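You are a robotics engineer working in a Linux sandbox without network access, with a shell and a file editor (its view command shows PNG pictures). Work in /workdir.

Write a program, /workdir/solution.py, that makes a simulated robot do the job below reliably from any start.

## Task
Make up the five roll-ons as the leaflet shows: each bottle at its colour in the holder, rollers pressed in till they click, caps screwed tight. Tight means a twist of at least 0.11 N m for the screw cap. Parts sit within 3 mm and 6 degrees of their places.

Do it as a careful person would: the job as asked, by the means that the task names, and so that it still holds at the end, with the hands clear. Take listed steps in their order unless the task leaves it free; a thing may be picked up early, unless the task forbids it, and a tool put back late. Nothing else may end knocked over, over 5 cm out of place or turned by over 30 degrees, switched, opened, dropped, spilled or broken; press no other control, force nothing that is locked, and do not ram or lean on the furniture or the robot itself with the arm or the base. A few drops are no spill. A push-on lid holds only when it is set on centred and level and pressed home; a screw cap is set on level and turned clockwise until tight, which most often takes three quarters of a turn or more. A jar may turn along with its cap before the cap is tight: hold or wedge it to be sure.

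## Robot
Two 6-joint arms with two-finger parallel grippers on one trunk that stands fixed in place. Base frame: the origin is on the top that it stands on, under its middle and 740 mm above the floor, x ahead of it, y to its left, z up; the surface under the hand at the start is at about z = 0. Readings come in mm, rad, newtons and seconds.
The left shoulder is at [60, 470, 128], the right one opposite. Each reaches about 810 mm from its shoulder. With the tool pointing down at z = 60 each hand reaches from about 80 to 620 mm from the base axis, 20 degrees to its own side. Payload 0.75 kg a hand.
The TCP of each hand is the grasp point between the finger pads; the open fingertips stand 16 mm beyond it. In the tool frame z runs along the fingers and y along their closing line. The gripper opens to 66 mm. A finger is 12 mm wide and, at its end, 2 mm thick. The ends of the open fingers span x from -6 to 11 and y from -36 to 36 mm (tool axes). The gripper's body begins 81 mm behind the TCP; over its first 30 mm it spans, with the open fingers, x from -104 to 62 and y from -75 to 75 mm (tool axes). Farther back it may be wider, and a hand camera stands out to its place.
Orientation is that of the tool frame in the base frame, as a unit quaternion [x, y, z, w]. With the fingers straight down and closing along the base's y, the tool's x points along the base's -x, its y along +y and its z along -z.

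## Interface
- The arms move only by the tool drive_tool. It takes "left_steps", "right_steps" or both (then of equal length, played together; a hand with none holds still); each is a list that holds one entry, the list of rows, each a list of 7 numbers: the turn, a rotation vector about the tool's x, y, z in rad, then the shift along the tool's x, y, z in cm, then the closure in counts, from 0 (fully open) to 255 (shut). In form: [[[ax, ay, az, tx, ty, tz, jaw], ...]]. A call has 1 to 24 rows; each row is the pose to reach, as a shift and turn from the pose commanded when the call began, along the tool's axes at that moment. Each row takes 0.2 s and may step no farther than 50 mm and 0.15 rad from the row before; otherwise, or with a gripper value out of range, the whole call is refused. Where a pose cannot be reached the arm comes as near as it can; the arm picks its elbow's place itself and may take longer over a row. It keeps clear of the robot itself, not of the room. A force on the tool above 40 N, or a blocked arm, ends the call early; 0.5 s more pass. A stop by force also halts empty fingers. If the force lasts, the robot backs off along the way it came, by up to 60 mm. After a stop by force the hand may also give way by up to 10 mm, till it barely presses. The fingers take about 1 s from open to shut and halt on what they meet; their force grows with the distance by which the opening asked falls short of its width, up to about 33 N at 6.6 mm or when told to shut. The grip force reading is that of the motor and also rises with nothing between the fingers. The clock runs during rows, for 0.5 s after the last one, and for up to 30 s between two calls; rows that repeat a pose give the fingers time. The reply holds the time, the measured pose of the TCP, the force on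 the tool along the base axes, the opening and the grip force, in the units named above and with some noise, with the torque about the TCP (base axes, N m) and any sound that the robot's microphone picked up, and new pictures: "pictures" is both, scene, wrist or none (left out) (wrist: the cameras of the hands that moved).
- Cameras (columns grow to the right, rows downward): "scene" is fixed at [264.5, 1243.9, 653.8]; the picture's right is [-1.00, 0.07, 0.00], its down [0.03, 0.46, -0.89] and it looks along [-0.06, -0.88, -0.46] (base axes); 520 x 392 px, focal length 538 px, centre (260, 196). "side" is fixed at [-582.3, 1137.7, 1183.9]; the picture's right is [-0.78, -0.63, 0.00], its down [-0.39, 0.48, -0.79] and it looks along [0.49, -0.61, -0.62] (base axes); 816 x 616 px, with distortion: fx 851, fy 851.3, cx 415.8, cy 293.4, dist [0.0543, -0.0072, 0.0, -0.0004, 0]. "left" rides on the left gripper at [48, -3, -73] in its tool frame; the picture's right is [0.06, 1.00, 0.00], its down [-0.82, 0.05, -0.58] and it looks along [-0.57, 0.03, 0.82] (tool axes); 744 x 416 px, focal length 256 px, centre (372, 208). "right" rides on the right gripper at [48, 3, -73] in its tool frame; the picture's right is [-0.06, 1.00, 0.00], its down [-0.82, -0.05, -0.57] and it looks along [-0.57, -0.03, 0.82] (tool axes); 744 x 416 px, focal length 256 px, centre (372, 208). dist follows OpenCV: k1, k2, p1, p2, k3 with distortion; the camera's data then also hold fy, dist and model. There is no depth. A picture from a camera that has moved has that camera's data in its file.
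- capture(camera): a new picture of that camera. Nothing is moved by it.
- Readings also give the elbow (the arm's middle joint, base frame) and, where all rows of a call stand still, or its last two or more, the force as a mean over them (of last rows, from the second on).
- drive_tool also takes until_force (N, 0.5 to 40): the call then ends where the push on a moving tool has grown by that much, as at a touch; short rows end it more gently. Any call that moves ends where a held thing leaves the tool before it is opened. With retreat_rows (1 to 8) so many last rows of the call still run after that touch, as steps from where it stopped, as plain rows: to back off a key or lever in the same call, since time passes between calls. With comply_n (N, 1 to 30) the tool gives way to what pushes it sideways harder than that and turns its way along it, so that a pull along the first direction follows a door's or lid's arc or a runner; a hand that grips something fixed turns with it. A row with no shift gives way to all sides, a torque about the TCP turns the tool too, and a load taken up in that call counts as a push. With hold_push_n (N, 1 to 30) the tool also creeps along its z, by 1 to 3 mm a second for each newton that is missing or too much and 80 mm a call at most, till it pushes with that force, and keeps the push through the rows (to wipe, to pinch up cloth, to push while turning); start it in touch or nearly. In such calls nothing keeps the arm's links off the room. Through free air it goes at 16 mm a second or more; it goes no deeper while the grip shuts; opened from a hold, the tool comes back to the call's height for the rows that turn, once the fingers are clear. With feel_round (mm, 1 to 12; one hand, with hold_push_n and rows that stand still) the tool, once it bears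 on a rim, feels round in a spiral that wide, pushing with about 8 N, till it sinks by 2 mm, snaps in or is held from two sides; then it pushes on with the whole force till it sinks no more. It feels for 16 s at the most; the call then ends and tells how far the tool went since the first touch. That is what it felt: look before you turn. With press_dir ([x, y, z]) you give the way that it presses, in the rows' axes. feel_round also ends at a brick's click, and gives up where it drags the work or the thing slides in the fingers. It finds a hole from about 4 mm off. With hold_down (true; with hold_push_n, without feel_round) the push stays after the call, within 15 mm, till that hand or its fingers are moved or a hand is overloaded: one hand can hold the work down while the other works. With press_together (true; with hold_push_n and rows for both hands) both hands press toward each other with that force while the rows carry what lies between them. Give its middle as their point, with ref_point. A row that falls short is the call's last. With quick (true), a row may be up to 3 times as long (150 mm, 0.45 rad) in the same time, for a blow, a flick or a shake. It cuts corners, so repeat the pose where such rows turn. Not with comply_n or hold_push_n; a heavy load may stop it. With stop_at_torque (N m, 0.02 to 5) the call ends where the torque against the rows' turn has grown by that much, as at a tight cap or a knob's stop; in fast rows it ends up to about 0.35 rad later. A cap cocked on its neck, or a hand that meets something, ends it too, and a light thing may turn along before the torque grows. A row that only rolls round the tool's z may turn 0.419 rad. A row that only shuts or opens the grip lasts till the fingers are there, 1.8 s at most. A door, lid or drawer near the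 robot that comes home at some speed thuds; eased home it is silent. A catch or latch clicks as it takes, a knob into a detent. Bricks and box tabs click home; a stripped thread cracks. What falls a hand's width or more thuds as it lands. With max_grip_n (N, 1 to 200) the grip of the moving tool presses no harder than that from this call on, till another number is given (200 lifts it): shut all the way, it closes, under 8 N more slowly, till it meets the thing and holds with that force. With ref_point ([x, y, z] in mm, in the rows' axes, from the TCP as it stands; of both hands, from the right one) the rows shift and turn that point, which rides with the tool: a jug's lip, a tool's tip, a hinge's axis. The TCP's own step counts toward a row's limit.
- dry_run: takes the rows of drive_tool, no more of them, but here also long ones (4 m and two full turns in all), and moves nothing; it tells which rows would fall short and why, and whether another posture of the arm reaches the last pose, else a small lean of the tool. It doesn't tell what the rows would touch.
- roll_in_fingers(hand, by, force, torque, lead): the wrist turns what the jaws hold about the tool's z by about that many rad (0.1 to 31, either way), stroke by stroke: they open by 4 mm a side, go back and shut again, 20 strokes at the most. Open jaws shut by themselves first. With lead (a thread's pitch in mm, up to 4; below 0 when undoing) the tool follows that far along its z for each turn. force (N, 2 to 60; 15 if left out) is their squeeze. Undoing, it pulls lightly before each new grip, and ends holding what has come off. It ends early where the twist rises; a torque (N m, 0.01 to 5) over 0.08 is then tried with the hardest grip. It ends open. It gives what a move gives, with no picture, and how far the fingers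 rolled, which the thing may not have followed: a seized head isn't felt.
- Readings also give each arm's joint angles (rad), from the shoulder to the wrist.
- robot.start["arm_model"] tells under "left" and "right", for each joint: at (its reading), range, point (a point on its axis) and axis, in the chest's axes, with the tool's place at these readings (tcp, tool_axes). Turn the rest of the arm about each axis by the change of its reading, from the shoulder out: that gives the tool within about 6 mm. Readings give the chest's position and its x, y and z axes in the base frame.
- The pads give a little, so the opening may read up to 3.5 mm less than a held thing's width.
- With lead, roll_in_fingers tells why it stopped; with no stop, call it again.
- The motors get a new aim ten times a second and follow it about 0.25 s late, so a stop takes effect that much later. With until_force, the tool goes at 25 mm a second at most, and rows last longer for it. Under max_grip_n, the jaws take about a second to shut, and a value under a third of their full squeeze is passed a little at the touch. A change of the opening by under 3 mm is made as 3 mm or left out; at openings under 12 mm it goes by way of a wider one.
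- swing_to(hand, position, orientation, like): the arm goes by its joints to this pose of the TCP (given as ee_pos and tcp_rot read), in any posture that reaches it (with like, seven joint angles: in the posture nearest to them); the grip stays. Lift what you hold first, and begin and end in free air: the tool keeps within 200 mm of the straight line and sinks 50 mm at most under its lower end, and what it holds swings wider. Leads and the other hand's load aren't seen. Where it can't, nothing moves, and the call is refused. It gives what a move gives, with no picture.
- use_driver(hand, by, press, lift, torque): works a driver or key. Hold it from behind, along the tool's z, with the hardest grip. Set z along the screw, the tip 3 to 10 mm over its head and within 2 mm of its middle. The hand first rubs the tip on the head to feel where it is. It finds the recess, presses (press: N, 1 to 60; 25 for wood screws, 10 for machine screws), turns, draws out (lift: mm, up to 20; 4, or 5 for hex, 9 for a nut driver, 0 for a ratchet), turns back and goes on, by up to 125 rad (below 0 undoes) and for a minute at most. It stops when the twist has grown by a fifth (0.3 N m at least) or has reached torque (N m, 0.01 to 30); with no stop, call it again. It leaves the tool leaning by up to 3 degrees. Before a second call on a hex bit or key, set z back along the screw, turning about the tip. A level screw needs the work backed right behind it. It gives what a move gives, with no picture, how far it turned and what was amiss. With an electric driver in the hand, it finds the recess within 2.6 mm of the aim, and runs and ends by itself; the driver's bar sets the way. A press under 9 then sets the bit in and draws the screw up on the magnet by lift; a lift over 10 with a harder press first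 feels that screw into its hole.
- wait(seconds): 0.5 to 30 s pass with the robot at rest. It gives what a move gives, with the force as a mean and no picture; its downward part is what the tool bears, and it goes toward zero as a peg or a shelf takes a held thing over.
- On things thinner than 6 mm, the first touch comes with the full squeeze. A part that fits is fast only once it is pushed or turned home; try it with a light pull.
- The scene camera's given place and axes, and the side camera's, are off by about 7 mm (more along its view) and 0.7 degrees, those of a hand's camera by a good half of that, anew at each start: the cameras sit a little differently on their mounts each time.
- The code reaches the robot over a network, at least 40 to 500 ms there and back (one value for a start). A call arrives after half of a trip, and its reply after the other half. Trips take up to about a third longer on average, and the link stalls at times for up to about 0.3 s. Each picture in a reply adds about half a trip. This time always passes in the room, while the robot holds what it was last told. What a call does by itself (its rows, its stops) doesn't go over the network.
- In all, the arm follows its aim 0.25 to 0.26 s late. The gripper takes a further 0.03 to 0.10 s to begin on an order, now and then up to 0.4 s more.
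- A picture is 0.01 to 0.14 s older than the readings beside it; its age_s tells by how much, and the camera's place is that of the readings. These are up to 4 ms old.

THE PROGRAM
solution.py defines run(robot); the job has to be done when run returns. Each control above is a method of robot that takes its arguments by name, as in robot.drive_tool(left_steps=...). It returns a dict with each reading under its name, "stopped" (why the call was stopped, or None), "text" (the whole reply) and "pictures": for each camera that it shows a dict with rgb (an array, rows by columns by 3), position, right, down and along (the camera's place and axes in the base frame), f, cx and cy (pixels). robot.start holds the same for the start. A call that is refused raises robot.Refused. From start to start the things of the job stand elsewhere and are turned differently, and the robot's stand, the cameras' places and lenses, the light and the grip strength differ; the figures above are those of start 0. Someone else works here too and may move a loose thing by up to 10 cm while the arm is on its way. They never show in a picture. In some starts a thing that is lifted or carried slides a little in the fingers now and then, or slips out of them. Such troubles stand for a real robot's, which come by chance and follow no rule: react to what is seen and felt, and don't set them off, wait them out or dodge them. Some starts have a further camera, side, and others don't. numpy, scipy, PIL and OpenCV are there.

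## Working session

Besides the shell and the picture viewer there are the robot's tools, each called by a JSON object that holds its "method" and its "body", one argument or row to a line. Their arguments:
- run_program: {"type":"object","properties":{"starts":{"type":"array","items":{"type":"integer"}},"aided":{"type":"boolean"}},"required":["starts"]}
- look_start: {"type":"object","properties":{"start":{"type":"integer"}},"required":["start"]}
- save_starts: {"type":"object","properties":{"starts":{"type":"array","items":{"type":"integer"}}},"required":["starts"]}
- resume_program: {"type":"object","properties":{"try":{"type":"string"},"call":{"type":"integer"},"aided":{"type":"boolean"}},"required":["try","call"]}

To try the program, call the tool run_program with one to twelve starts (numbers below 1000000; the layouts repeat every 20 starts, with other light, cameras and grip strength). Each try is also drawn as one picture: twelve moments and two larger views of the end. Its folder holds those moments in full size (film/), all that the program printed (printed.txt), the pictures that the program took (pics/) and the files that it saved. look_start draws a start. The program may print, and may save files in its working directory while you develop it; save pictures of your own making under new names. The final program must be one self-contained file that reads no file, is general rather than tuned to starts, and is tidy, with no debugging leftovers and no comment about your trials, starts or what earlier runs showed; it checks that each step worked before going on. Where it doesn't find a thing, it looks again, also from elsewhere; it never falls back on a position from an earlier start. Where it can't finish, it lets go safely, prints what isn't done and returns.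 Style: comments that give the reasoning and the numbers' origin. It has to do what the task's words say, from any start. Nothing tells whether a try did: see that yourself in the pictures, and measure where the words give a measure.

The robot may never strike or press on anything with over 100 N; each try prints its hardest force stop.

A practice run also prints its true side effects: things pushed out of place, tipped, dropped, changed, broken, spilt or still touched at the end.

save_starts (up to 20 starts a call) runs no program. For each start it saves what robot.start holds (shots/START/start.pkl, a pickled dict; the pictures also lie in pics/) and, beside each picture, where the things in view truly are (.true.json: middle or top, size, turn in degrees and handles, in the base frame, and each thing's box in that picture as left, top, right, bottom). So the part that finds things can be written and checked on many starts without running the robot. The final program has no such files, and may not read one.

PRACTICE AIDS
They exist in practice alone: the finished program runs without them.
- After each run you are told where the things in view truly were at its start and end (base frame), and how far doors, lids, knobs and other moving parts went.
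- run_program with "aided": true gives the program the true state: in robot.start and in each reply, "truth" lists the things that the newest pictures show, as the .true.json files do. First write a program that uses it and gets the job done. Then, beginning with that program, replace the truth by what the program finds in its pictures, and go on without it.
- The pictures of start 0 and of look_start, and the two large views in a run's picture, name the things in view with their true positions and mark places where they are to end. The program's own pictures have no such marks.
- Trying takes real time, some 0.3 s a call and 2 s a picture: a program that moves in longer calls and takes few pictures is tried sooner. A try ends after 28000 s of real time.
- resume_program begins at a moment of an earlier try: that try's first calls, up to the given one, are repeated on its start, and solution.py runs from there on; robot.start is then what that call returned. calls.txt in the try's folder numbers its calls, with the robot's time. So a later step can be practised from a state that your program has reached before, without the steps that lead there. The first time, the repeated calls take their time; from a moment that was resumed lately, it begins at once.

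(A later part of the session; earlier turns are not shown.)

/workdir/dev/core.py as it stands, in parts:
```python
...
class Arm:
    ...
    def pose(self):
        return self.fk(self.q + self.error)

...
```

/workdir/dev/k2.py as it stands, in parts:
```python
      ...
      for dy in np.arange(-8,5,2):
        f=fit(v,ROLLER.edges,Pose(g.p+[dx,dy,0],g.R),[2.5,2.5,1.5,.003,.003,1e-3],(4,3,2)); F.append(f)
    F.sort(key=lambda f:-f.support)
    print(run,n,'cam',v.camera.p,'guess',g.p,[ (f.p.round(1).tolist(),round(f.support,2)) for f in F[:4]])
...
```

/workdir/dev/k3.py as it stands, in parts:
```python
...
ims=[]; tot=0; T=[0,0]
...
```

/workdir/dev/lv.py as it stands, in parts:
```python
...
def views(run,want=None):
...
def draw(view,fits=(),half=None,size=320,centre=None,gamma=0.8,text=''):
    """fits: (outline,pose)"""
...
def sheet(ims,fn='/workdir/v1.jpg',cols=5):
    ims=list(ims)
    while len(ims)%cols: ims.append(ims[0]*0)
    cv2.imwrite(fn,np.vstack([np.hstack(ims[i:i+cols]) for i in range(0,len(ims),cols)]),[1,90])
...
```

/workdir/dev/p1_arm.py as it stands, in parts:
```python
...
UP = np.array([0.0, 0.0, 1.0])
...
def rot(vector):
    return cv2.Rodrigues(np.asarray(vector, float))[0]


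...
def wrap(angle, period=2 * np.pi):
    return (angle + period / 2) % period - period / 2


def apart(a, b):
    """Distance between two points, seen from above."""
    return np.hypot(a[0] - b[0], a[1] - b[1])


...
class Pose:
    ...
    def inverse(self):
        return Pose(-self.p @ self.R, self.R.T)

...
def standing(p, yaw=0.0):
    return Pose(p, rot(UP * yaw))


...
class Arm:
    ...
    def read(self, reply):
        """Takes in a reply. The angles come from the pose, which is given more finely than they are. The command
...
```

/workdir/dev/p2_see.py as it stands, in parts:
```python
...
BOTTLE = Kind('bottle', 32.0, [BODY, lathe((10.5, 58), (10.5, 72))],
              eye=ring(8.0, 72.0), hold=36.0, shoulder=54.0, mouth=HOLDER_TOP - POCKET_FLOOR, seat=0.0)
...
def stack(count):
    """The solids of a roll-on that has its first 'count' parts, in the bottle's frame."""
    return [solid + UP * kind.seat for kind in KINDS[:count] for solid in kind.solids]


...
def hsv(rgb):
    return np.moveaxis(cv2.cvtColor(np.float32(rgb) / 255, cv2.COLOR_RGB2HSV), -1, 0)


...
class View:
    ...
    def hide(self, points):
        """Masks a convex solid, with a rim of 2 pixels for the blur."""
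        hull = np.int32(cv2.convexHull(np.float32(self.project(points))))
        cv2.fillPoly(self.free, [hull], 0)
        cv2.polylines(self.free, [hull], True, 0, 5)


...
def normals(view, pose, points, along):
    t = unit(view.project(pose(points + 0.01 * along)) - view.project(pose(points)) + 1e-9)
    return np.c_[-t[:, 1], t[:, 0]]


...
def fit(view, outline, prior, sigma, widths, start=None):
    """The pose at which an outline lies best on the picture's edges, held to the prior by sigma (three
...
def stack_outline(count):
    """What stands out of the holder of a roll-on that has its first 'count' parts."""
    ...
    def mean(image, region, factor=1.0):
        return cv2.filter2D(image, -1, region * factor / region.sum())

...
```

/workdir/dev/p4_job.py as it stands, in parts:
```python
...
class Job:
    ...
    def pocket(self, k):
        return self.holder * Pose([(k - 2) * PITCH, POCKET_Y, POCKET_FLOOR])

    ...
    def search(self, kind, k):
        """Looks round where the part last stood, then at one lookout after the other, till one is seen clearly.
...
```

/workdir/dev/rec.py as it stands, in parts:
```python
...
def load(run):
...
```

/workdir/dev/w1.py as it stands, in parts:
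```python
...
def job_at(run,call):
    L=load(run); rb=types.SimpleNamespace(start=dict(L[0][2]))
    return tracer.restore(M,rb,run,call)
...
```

View /workdir/v1.jpg

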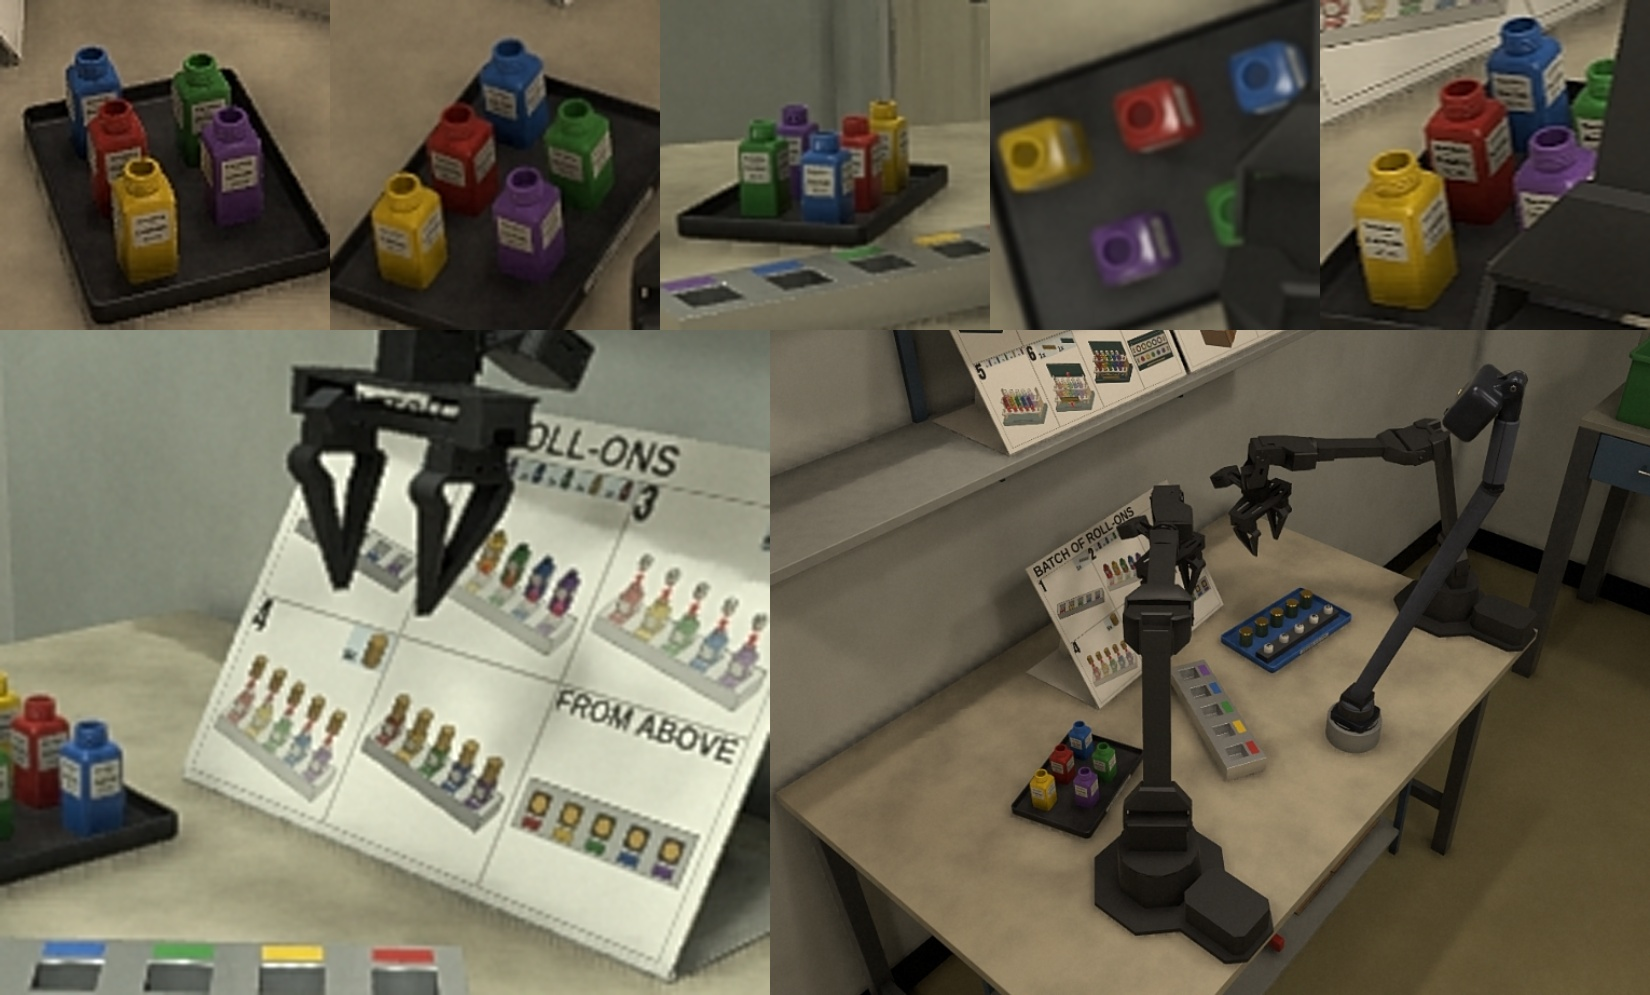

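```bash
cd /workdir/dev; cat > m5.py <<'E'
from w1 import *
import re,sys,os,pickle
TRUE={155:(-2,2,-1,0,0),142:(3,1,1,0,-1),175:(-1,2,-1,-2,0),146:(4,4,4,2,-1),147:(-1,-1,-1,1,1),152:(0,2,1,1,0),157:(3,3,4,3,1),159:(0,-1,1,1,-1),158:(3,-1,0,3,2),143:(2,-2,-1,-1,-1),149:(1,2,-1,2,2)}
if not os.path.exists('skew.pkl'):
    D=[]
    for d in sorted(glob.glob('/workdir/runs/03[35]*')):
        run=os.path.basename(d); s=int(run.split('start')[1])
        L=[l for l in open(d+'/trace.txt') if re.search(r'inspect\(.,cap.*yaw',l)]
        if not L: continue
        ns={int(re.search(r'cap,(\d)',l)[1]):int(l[:4]) for l in L}; V=views(run,set(ns.values()))
        for k,n in ns.items():
            j=job_at(run,n); v=V[n]
            for kk,c in enumerate(j.done):
                for solid in stack(c) if kk!=k else (): v.hide(j.pocket(kk)(np.maximum(solid,[-np.inf,-np.inf,BOTTLE.mouth])))
            b=fit(v,stack_outline(3),j.pocket(k),[2,2,1,0.005,0.005,0.08],(8,5,3,2))
            v.image=np.float16(v.image); v.kind=None
            D.append((s,k,v,b,j.holder.yaw,TRUE[s][k] if s in TRUE else np.nan))
    pickle.dump(D,open('skew.pkl','wb'))
D=pickle.load(open('skew.pkl','rb'))
def label_outline(view, pose):
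    def pale_on_colour(inside, outside):
        return hsv(inside)[1] < hsv(outside)[1] - 0.1
    x, y, _ = pose.inverse()(view.camera.p)
    R = rot(UP * (np.arctan2(y, x) - wrap(np.arctan2(y, x), np.pi / 2)))
    points = np.linspace([16, -9, 50.5], [16, 9, 50.5], 24) @ R.T
    return [(points, normals(view, pose, points, R[:, 1]), pale_on_colour, 0.0)]
R=[]; ims=[]
for s,k,v,b,hy,t in D:
    v.image=np.float32(v.image)
    l=fit(v,label_outline,standing(b.p,hy),[1.5,1.5,0.1,1e-3,1e-3,0.3],(6,4,2,2))
    c=b.inverse()(v.camera.p); a=np.degrees(wrap(np.arctan2(c[1],c[0]),np.pi/2))
    R.append((s,k,t,np.degrees(wrap(b.yaw-hy,np.pi/2)),np.degrees(wrap(l.yaw-hy,np.pi/2)),l.support,a,apart(l.p,b.p)))
    if l.support<0.9 or abs(R[-1][4]-t)>1.6 or abs(a)>30: ims.append(draw(v,[(label_outline,l)],half=40,size=200,text='%d %d t%.0f\nold %.1f new %.1f\ns%.2f a%.0f'%R[-1][:7]))
R=np.array(R); ok=~np.isnan(R[:,2])
print(len(R),'old err',np.mean((R[:,3]-R[:,2])[ok]),np.std((R[:,3]-R[:,2])[ok]),np.abs(R[:,3]-R[:,2])[ok].max(),'new',np.mean((R[:,4]-R[:,2])[ok]),np.std((R[:,4]-R[:,2])[ok]),np.abs(R[:,4]-R[:,2])[ok].max())
print('support',np.percentile(R[:,5],[0,5,25,50])*100,'shift',np.percentile(R[:,7],[50,95,100]),'skew',np.percentile(R[:,4],[0,5,25,50,75,95,100]))
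if ims: sheet(ims[:27],cols=9)
E
python m5.py
```

```text
108 old err 0.031700811966425 1.5046248328470078 5.915621402304082 new -1.016742854849366 6.294988575443854 25.79737306034188
support [ 0.   0.   0.  41.7] shift [1.8 3.7 4.1] skew [-25.1 -10.6  -1.2   0.    0.5   8.7  13.8]
```

View /workdir/v1.jpg

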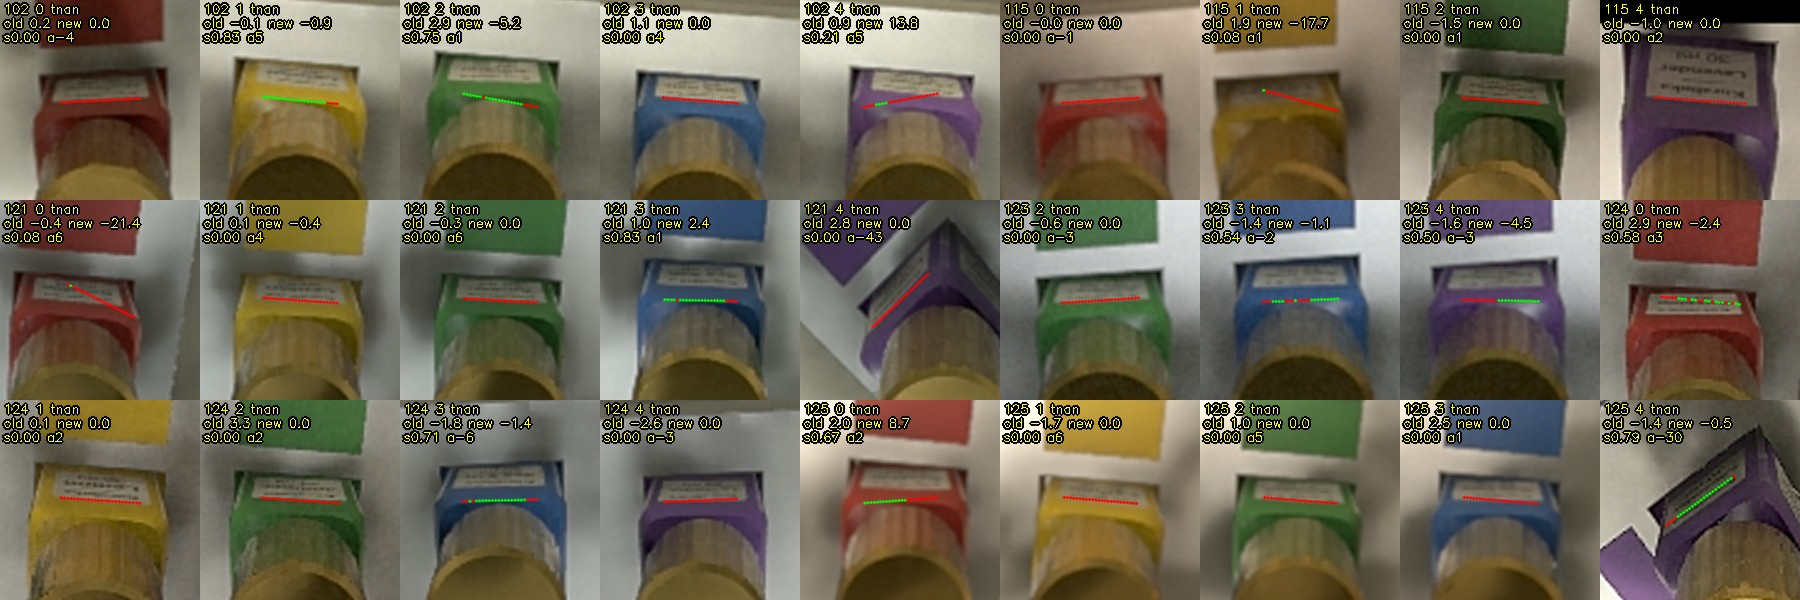

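```bash
cd /workdir/dev; sed -i 's/normals(view, pose, points, R\[:, 1\])/normals(view, pose, points, -R[:, 1])/' m5.py; python m5.py
```

```text
108 old err 0.031700811966425 1.5046248328470078 5.915621402304082 new -0.018562223028388367 0.48251135308489945 2.0
support [  0.   44.6 100.  100. ] shift [0.1 0.4 1.3] skew [-6.6 -1.6 -0.8  0.8  2.3  3.6  4.4]
```

View /workdir/v1.jpg

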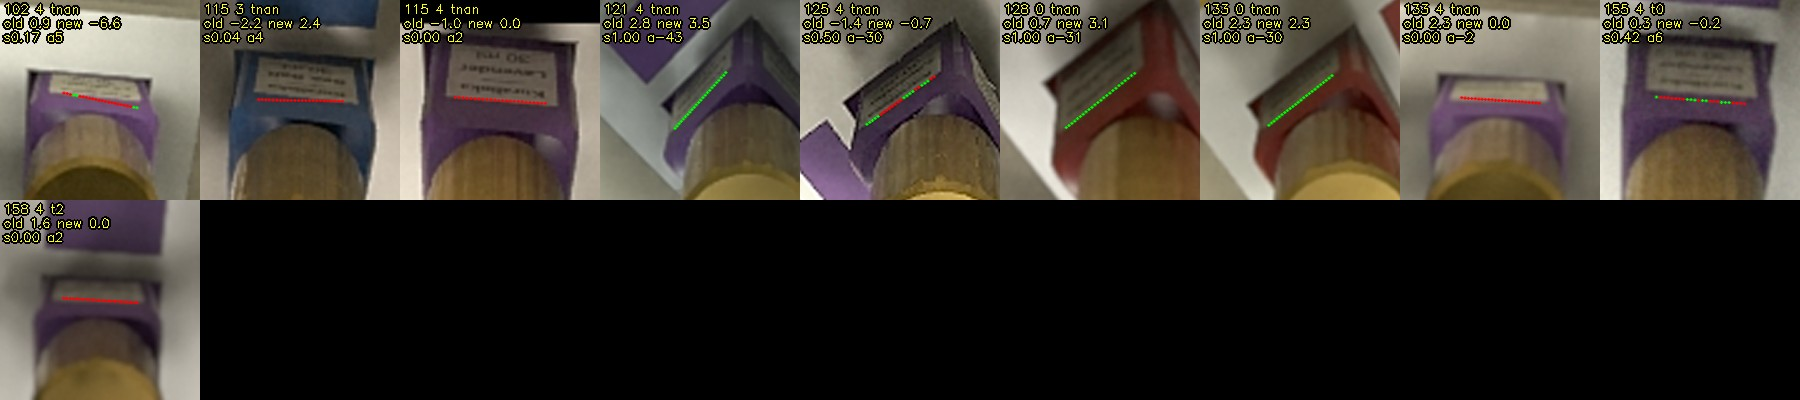

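```bash
cd /workdir/dev; python - <<'E'
s=open('m5.py').read()
s=s.replace("return hsv(inside)[1] < hsv(outside)[1] - 0.1","return inside.min(-1) > outside.min(-1)")
s=s.replace("(6,4,2,2))","(4,3,2))\n    b=fit(v,lambda view,pose:stack_outline(3)(view,pose)+label_outline(view,pose),standing(b.p,hy),[2,2,1,0.005,0.005,0.08],(8,5,3,2))")
open('m5.py','w').write(s)
E
python m5.py
```

```text
108 old err 0.1116885044001811 0.4807353536012327 1.0872539952162295 new 0.003435515112523309 0.38346407239781927 0.7844056714650218
support [ 87.5 100.  100.  100. ] shift [0.1 0.2 0.4] skew [-2.7 -1.7 -0.8  0.9  2.3  3.8  4.2]
```

```bash
cd /workdir/dev; ls; wc -l p1_arm.py p2_see.py p3_hand.py p4_job.py main.py; cmp main.py ../solution.py && echo same; cat build.py; cat sub.py
```

```text
D.pkl
D2.pkl
F.pkl
F2.pkl
__pycache__
a1.py
a2.py
a3.py
a4.py
a5.py
a6.py
a7.py
a8.py
a9.py
b1.py
bak
build.py
c1.py
c2.py
c3.py
c4.py
c5.py
c6.py
cal.pkl
cal0.pkl
cand_c.pkl
cand_r.pkl
core.py
d1.py
dbg.py
dv.py
e1.py
e1s.py
e2.py
e2s.py
e3.py
fing.py
job.py
job_old.py
k1.py
k2.py
k3.py
k4.py
k5.py
k6.py
k7.py
k8.py
k9.py
kin.py
low.pkl
low2.pkl
low3.pkl
lv.py
m1.py
m2.py
m3.py
m4.py
m5.py
main.py
main_031.py
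main_032.py
main_033.py
main_035.py
main_036.py
o1.txt
p1_arm.py
p2_see.py
p3_hand.py
p4_job.py
plot.py
rec.py
rows.pkl
rv.pkl
see.py
seq.pkl
shape.pkl
show.py
skew.pkl
sub.py
t1.py
t2.py
t3.py
t4.py
t5.py
t6.py
t7.py
t8.py
t9.py
tr.py
tracer.py
u1.py
u2.py
u3.py
u4.py
u5.py
vis0.py
w1.py
w2.py
w3.py
w4.py
wrapper.py
x1.py
x2.py
x3.py
y1.py
y10.py
y2.py
y3.py
y4.py
y5.py
y6.py
y7.py
y8.py
y9.py
z1.py
z2.py
z3.py
z4.py
z5.py
z6.py
   255 p1_arm.py
   433 p2_see.py
   119 p3_hand.py
   512 p4_job.py
  1322 main.py
  2641 total
same
"""joins the parts into dev/main.py"""
import os
d=os.path.dirname(os.path.abspath(__file__))
parts=[''.join(l for l in open(f'{d}/{n}.py') if '# DEV' not in l).strip('\n') for n in('p1_arm','p2_see','p3_hand','p4_job')]
open(d+'/main.py','w').write('\n\n\n'.join(parts)+'\n')
def sub(fn,old,new):
    s=open(fn).read(); assert s.count(old)==1,(fn,old,s.count(old)); open(fn,'w').write(s.replace(old,new))
def span(fn,a,b,new):
    s=open(fn).read(); assert s.count(a)==1,(a,s.count(a)); i=s.index(a); j=s.index(b,i) if b else len(s); open(fn,'w').write(s[:i]+new+s[j:])
```

```bash
cd /workdir/dev; cat p1_arm.py
```

```text
"""Makes up five roll-ons: bottles into the holder, rollers pressed in, caps screwed tight.

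The joints are soft and read some degrees off, so nothing is placed by dead reckoning. Each arm is first
calibrated against the holder. After that a part is brought to its place by a hand camera that sees the
part and the place in one picture, and the last millimetres are made by touch.

Lengths are in mm, angles in rad, forces in N.
"""
import copy
import itertools

import cv2
import numpy as np
from scipy.spatial.transform import Rotation


class Trouble(Exception):
    """A step did not work. The hands are cleared and the step is begun again."""


# ---------------------------------------------------------------- geometry

UP = np.array([0.0, 0.0, 1.0])
SIDEWAYS = np.array([0.0, 1.0, 0.0])


def rot(vector):
    return cv2.Rodrigues(np.asarray(vector, float))[0]


def rotvec(R):
    return Rotation.from_matrix(R).as_rotvec()


def unit(v):
    return v / np.linalg.norm(v, axis=-1, keepdims=True)


def wrap(angle, period=2 * np.pi):
    return (angle + period / 2) % period - period / 2


def apart(a, b):
    """Distance between two points, seen from above."""
    return np.hypot(a[0] - b[0], a[1] - b[1])


def upright(heading, lean=0.0):
    """Tool axes with the fingers down. The hand camera looks towards the heading; the lean is about the
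    closing line and, below zero, brings the camera's side down."""
    return rot(UP * heading) @ rot(SIDEWAYS * (np.pi + lean))


def heading_of(R):
    return np.arctan2(-R[0, 1], R[1, 1])


class Pose:
    """A frame: origin p and axes R. Calling it maps points out of the frame."""

    neighbours = ()  # of a loose part: the others of its kind that were seen with it

    def __init__(self, p=(0, 0, 0), R=np.eye(3)):
        self.p, self.R = np.array(p, float), R

    def __call__(self, points):
        return np.asarray(points) @ self.R.T + self.p

    def __mul__(self, other):
        return Pose(self(other.p), self.R @ other.R)

    def inverse(self):
        return Pose(-self.p @ self.R, self.R.T)

    def raised(self, by):
        return Pose(self.p + UP * by, self.R)

    def nudged(self, step):
        return Pose(self.p + step[:3], rot(step[3:]) @ self.R)

    def minus(self, other):
        return np.r_[self.p - other.p, rotvec(self.R @ other.R.T)]

    @property
    def yaw(self):
        return np.arctan2(self.R[1, 0], self.R[0, 0])

    @property
    def tilt(self):
        return np.arccos(np.clip(self.R[2, 2], -1, 1))


def standing(p, yaw=0.0):
    return Pose(p, rot(UP * yaw))


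# ---------------------------------------------------------------- arms

JOINTS = [0, 1, 3, 4, 5, 6]  # the third of the seven listed joints is fixed
WAIST_STOP = 1.315  # past 1.335 the controller holds the arm back from the trunk
SLACK = np.array([5, 8, 6, 2, 2, 3]) * 1e-3  # how far friction lets each joint trail its command (measured)
STIFFNESS = 1.2  # N for each mm that the command lies beyond a contact (measured, pressing down)
FULL_GAP = 66.0


class Arm:
    """Kinematics and straight moves. Angles q are the motors'; the links stand at q + error."""

    def __init__(self, robot, side):
        self.robot, self.side, self.sign = robot, side, 1 if side == 'left' else -1
        model = robot.start['arm_model'][side]
        at, points = np.array(model['at']), np.array(model['point'])
        self.shoulder = np.round(points[1] + robot.start['chest position'])
        self.upper = np.round((points[3] - points[1]) @ rot(-UP * self.sign * at[0]) @ rot(SIDEWAYS * at[1]))
        self.forearm, self.wrist = np.round(np.linalg.norm([points[3] - points[5], model['tcp'] - points[5]], axis=1))
        # The limits are drawn in by more than a joint's slack and stray, so that a planned pose is really reached.
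        self.limits = np.array(model['range'])[JOINTS] + np.outer([0.1, 0.05, 0.1, 0.1, 0.04, 0.05], [1, -1])
        self.crank = np.arctan2(self.upper[0], self.upper[2])  # the elbow's angle at full stretch
        self.limits[0, 1], self.limits[2, 0] = WAIST_STOP, self.crank + 0.25
        self.error, self.aim, self.jaw, self.sounds = np.zeros(6), None, 0, []
        self.read(robot.start)

    def fk(self, q):
        """The tool's pose for these angles."""
        turn = -self.sign * UP
        upper = rot(turn * q[0]) @ rot(SIDEWAYS * q[1])
        fore = upper @ rot(SIDEWAYS * q[2])
        R = fore @ rot(turn * q[3]) @ rot(SIDEWAYS * q[4]) @ rot(turn * q[5])
        return Pose(self.shoulder + upper @ self.upper + fore[:, 2] * self.forearm + R[:, 2] * self.wrist, R)

    def ik(self, tool):
        """Elbow-up angles; out of reach, those of the stretched arm. The wrist's axes meet in a point, which
        fixes the first three."""
        w = tool.p - tool.R[:, 2] * self.wrist - self.shoulder
        a, b, crank = np.linalg.norm(self.upper), self.forearm, self.crank
        cosine = np.clip((w @ w - a * a - b * b) / (2 * a * b), -1, 1)
        bend, waist = np.arccos(cosine), np.arctan2(w[1], w[0])
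        shoulder = np.arctan2(np.hypot(w[0], w[1]), w[2]) - np.arctan2(b * np.sin(bend), a + b * cosine) - crank
        M = (rot(UP * waist) @ rot(SIDEWAYS * (shoulder + bend + crank))).T @ tool.R
        return np.array([-self.sign * waist, shoulder, bend + crank, -self.sign * np.arctan2(M[1, 2], M[0, 2]),
                         np.arccos(np.clip(M[2, 2], -1, 1)), -self.sign * np.arctan2(M[2, 1], -M[2, 0])])

    def solve(self, tool):
        """Motor angles within their limits for a true pose, or None."""
        q = wrap(self.ik(tool) - self.error)
        return q if np.all((q > self.limits[:, 0]) & (q < self.limits[:, 1])) else None

    def reaches(self, tool, spare=6.0):
        """Reach ends at full stretch and at the waist's stop; keep some spare towards both."""
        out = np.r_[unit(tool.p[:2] - self.shoulder[:2]), 0]
        further = Pose(tool.p + spare * (out - self.sign * np.cross(UP, out)), tool.R)
        return self.solve(tool) is not None and self.solve(further) is not None

    def eased(self, tool):
        """The same point, with the tool tipped by as little as it takes to reach it."""
        out = np.r_[unit(tool.p[:2] - self.shoulder[:2]), 0]
        axes = np.cross(out, UP), -self.sign * out, unit(np.cross(out, UP) - self.sign * out)
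        for tip, axis, turn in itertools.product(np.arange(0, 0.61, 0.03), axes, (0, 0.2, -0.2)):
            tipped = Pose(tool.p, rot(axis * tip) @ rot(UP * turn) @ tool.R)
            if self.reaches(tipped, 2.0):
                return tipped
        raise Trouble('a place is out of reach')

    def read(self, reply):
        """Takes in a reply. The angles come from the pose, which is given more finely than they are. The command
        ('aim') is not told, but at rest in free air it lies within the slack of the reading."""
        told = Pose(reply[self.side + '_ee_pos'], Rotation.from_quat(reply[self.side + '_tcp_rot']).as_matrix())
        self.q = self.ik(told)
        self.aim = self.q if self.aim is None else self.q + np.clip(self.aim - self.q, -SLACK, SLACK)
        self.gap, self.force = reply[self.side + '_finger_gap'], np.array(reply[self.side + '_wrist_force'])
        self.stopped = reply.get('stopped')
        self.sounds.append(str(reply.get('heard', '')))

    @property
    def tool(self):
        return self.fk(self.q + self.error)

    @property
    def down(self):
        """The way down in the tool's axes."""
        return [float(-part) for part in self.tool.R[2]]

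    def play(self, aims, **options):
        """One call that takes the command through these motor angles."""
        start = self.fk(self.aim).inverse()
        steps = [start * self.fk(aim) for aim in aims]
        rows = [[*map(float, rotvec(step.R)), *map(float, step.p / 10), self.jaw] for step in steps]
        try:
            reply = self.robot.drive_tool(**{self.side + '_steps': [rows]}, **options)
        except self.robot.Refused as reason:
            raise Trouble('a move was refused: %s' % reason)
        self.aim = aims[-1]
        self.read(reply)

    def line(self, goal, step):
        """Motor angles along a straight line. The tool turns about the vertical, the way that the wrist's
        range allows, so that what it carries stays upright."""
        a, b = self.tool, self.fk(goal + self.error)
        about = self.sign * (goal[5] - self.q[5] - goal[0] + self.q[0])
        spin = about + wrap(heading_of(b.R) - heading_of(a.R) - about)
        rest = rotvec(rot(-UP * spin) @ b.R @ a.R.T)
        count = int(max(np.linalg.norm(b.p - a.p) / step, (abs(spin) + np.linalg.norm(rest)) / 0.12)) + 1
        path = []
        for t in np.arange(1, count + 1) / count:
            rough = self.q + t * (goal - self.q)
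            exact = self.ik(Pose(a.p + t * (b.p - a.p), rot(UP * spin * t) @ rot(rest * t) @ a.R))
            path.append(np.clip(rough + wrap(exact - self.error - rough), *self.limits.T))
        return path

    def follow(self, path, **options):
        """Runs through the path with each joint's command ahead by its slack, so that the joint arrives."""
        for piece in np.array_split(path, len(path) // 21 + 1) if path else ():  # a call has 24 rows; 4 are spare
            before, lead, aims = self.q, self.aim - self.q, [self.aim]
            for q in piece:
                lead = np.where(np.abs(q - before) > 0.0008 / len(path), np.sign(q - before) * SLACK, lead)
                step = self.fk(q + lead).minus(self.fk(aims[-1]))
                rows = int(max(np.linalg.norm(step[:3]) / 45, np.linalg.norm(step[3:]) / 0.14)) + 1  # a row's limits
                aims += list(np.linspace(aims[-1], q + lead, rows + 1)[1:])
                before = q
            self.play(aims[1:], **options)
            if self.stopped:
                return

    def move(self, tool, step=30.0, within=None, **options):
        """Straight to a true pose, step mm a row. Stick-slip leaves about 0.7 mm, anew with each try,
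        so with 'within' the move is repeated till it is that near."""
        goal = self.solve(tool)
        if goal is None:
            raise Trouble('a place is out of reach')
        for _ in range(6 if within else 1):
            self.follow(self.line(goal, step), **options)
            if self.stopped and not options:
                raise Trouble('a move was stopped: %s' % self.stopped)
            if self.stopped or not within or np.linalg.norm((self.tool.p - tool.p) * [1, 1, 0.5]) < within:
                return
            if self.force[2] > 10:  # friction alone shows as 3 N in this direction
                self.relax()
                raise Trouble('the hand met something')

    def set_jaw(self, gap):
        """The opening for the moves that follow."""
        self.jaw = int(round(255 * (1 - gap / FULL_GAP)))

    def grip(self, gap):
        self.set_jaw(gap)
        self.play([self.aim] * 2)

    def relax(self):
        """Takes a downward push off, till only friction is read or the hand begins to rise. Left on, the push
        would drive the hand down as the fingers open."""
        height = self.tool.p[2]
        for _ in range(5):
            if self.force[2] < 3.5 or self.tool.p[2] > height + 0.7:
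                return
            self.play([self.ik(self.fk(self.aim).raised(min(self.force[2] / STIFFNESS, 10.0)))])
```

```bash
cd /workdir/dev; cat p3_hand.py
```

```text
from p2_see import *  # DEV
# ---------------------------------------------------------------- hands

# The hand cameras' nominal poses in the tool frame. The true ones lie some mm off and are found from the fingertips.
MOUNTS = {'left': Pose([47.6, -3.0, -72.9], rot([-0.4900, -0.4619, 1.4592])),
          'right': Pose([47.8, 3.0, -73.2], rot([-0.4690, -0.4978, 1.5740]))}
TRAVEL_HEIGHT = 175.0  # a carried bottle's foot then passes 25 mm over a capped one


def hand_hull(gap):
    """Points on the parts of the hand that come down lowest: the fingers (as the hand camera shows them), their
    rail, the camera and the body's underside (from the robot's data)."""
    fingers = [[x, sign * (gap / 2 + y), z] for sign in (1, -1) for z, y, xs in
               ((16, 2, (-2, 8)), (-4, 11, (-8, 12)), (-14, 15, (-12, 15)), (-24, 19, (-15, 17)),
                (-50, 26, (-25, 0, 20))) for x in xs]
    rail = [[x, y, -70] for x in (-25, 0, 25) for y in np.linspace(-80, 80, 9)]
    camera = [[x, y, z] for x, z in ((65, -61), (48, -73)) for y in (-22, 0, 22)]
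    body = [[x, y, -81] for x in np.linspace(-104, 62, 9) for y in np.linspace(-75, 75, 8)]
    return np.array(fingers + rail + camera + body)


class Hand(Arm):
    """An arm with its camera. 'kind' tells what it carries; 'gripped' and 'held' are that part's poses in
    the tool frame when it was taken and when it was last seen."""

    def __init__(self, robot, side):
        super().__init__(robot, side)
        self.mount, self.kind, self.gripped, self.held = MOUNTS[side], None, None, None

    def play(self, aims, **options):
        """Every move also watches the grip: fingers that shut further have lost their part."""
        kind, gap = self.kind, self.gap
        super().play(aims, **options)
        if kind and self.gap < gap - 4:
            if self.gap < 6:  # with a wider gap the fingers may still have it by its neck
                self.kind = None
            raise Trouble('the %s slipped in the fingers' % kind.name)

    def look(self):
        """A new picture, with the fingers and what they carry masked."""
        picture = self.robot.capture(camera=self.side)['pictures'][self.side]
        view = View(picture, self.tool * self.mount)
        for hull, sign in itertools.product(FINGER_HULLS, (1, -1)):
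            view.hide(self.tool((hull + SIDEWAYS * self.gap / 2) * [1, sign, 1]))
        if self.kind:
            self.see_held(view)
        return view

    def find_mount(self, view):
        """Where the camera sits, from where it sees the open fingertips."""
        own = view.placed(MOUNTS[self.side])
        own.free[3:-3, 3:-3] = 1
        fingers = fit(own, finger_outline(self.gap), Pose(), [5, 5, 5, 0.006, 0.006, 0.006], (30, 20, 10, 5, 3, 2))
        return fingers.inverse() * own.camera, fingers.support

    def travel(self, tool):
        """To a pose, or as near to its axes as the arm gets: up, across and down."""
        if apart(tool.p, self.tool.p) > 15 or np.linalg.norm(tool.minus(self.tool)[3:]) > 0.5:
            self.rise()
            if tool.p[2] < TRAVEL_HEIGHT - 10:
                self.move(self.eased(Pose([*tool.p[:2], TRAVEL_HEIGHT], tool.R)))
        self.move(self.eased(tool))

    def rise(self):
        if self.tool.p[2] < TRAVEL_HEIGHT - 10:
            self.move(self.eased(Pose([*self.tool.p[:2], TRAVEL_HEIGHT], self.tool.R)), within=6)

    def park(self):
        """Out of the other hand's way."""
        if self.tool.p[1] * self.sign < 290 or self.tool.p[2] < TRAVEL_HEIGHT - 10:
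            self.travel(Pose([250, self.sign * 330, 200], upright(-self.sign * np.pi / 2)))

    def close_on(self, kind, part):
        """Shuts the fingers, which centre and square the part between them."""
        self.grip(0)
        if not kind.width - 3.5 < self.gap < kind.width + 1:  # the pads give by up to 3.5 mm
            self.grip(kind.opening)
            raise Trouble('the fingers did not shut on the %s' % kind.name)
        self.gripped = self.tool.inverse() * standing(part.p, heading_of(self.tool.R))
        self.gripped.p[1] = 0
        self.kind, self.held = kind, self.gripped

    def let_go(self):
        self.relax()
        kind, self.kind = self.kind, None
        self.grip(kind.opening)

    def leave(self):
        """Lets go and rises till the fingertips are 14 mm over the part."""
        rise = self.kind.height - self.kind.hold + 20
        self.let_go()
        self.move(self.eased(self.tool.raised(rise)), 15)

    def see_held(self, view):
        """Fits the carried part anew, as it may have slid down, and hides it in the view."""
        own, down = view.placed(self.mount), -self.gripped.R[:, 2]
        slides = np.arange(0, self.kind.shoulder - self.kind.hold + 8, 2.5)  # any further and it would be gone
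        fits = [fit(own, self.kind.edges, Pose(self.gripped.p + down * slide, self.gripped.R),
                    [0.8, 0.4, 1.2, 0.008, 0.012, 0.005], (5, 3, 2)) for slide in slides]

        def merit(pose):  # the picture must speak clearly for a place other than the known ones
            return pose.support - sum(0.06 for p in (self.gripped.p, self.held.p) if np.linalg.norm(pose.p - p) > 3)

        self.held = max(fits, key=merit)
        for solid in self.kind.solids:
            view.hide((self.tool * self.held)(solid))

    @property
    def lean(self):
        """The lean with which the carried part was gripped."""
        return np.arcsin(self.gripped.R[0, 2])

    def pose_for(self, foot, yaw):
        """The tool pose at which the carried part stands upright at foot."""
        return standing(foot, yaw) * self.held.inverse()

    def height_over(self, base):
        """The height of the carried part's foot in a frame."""
        return (base.inverse() * self.tool * self.held).p[2]
```

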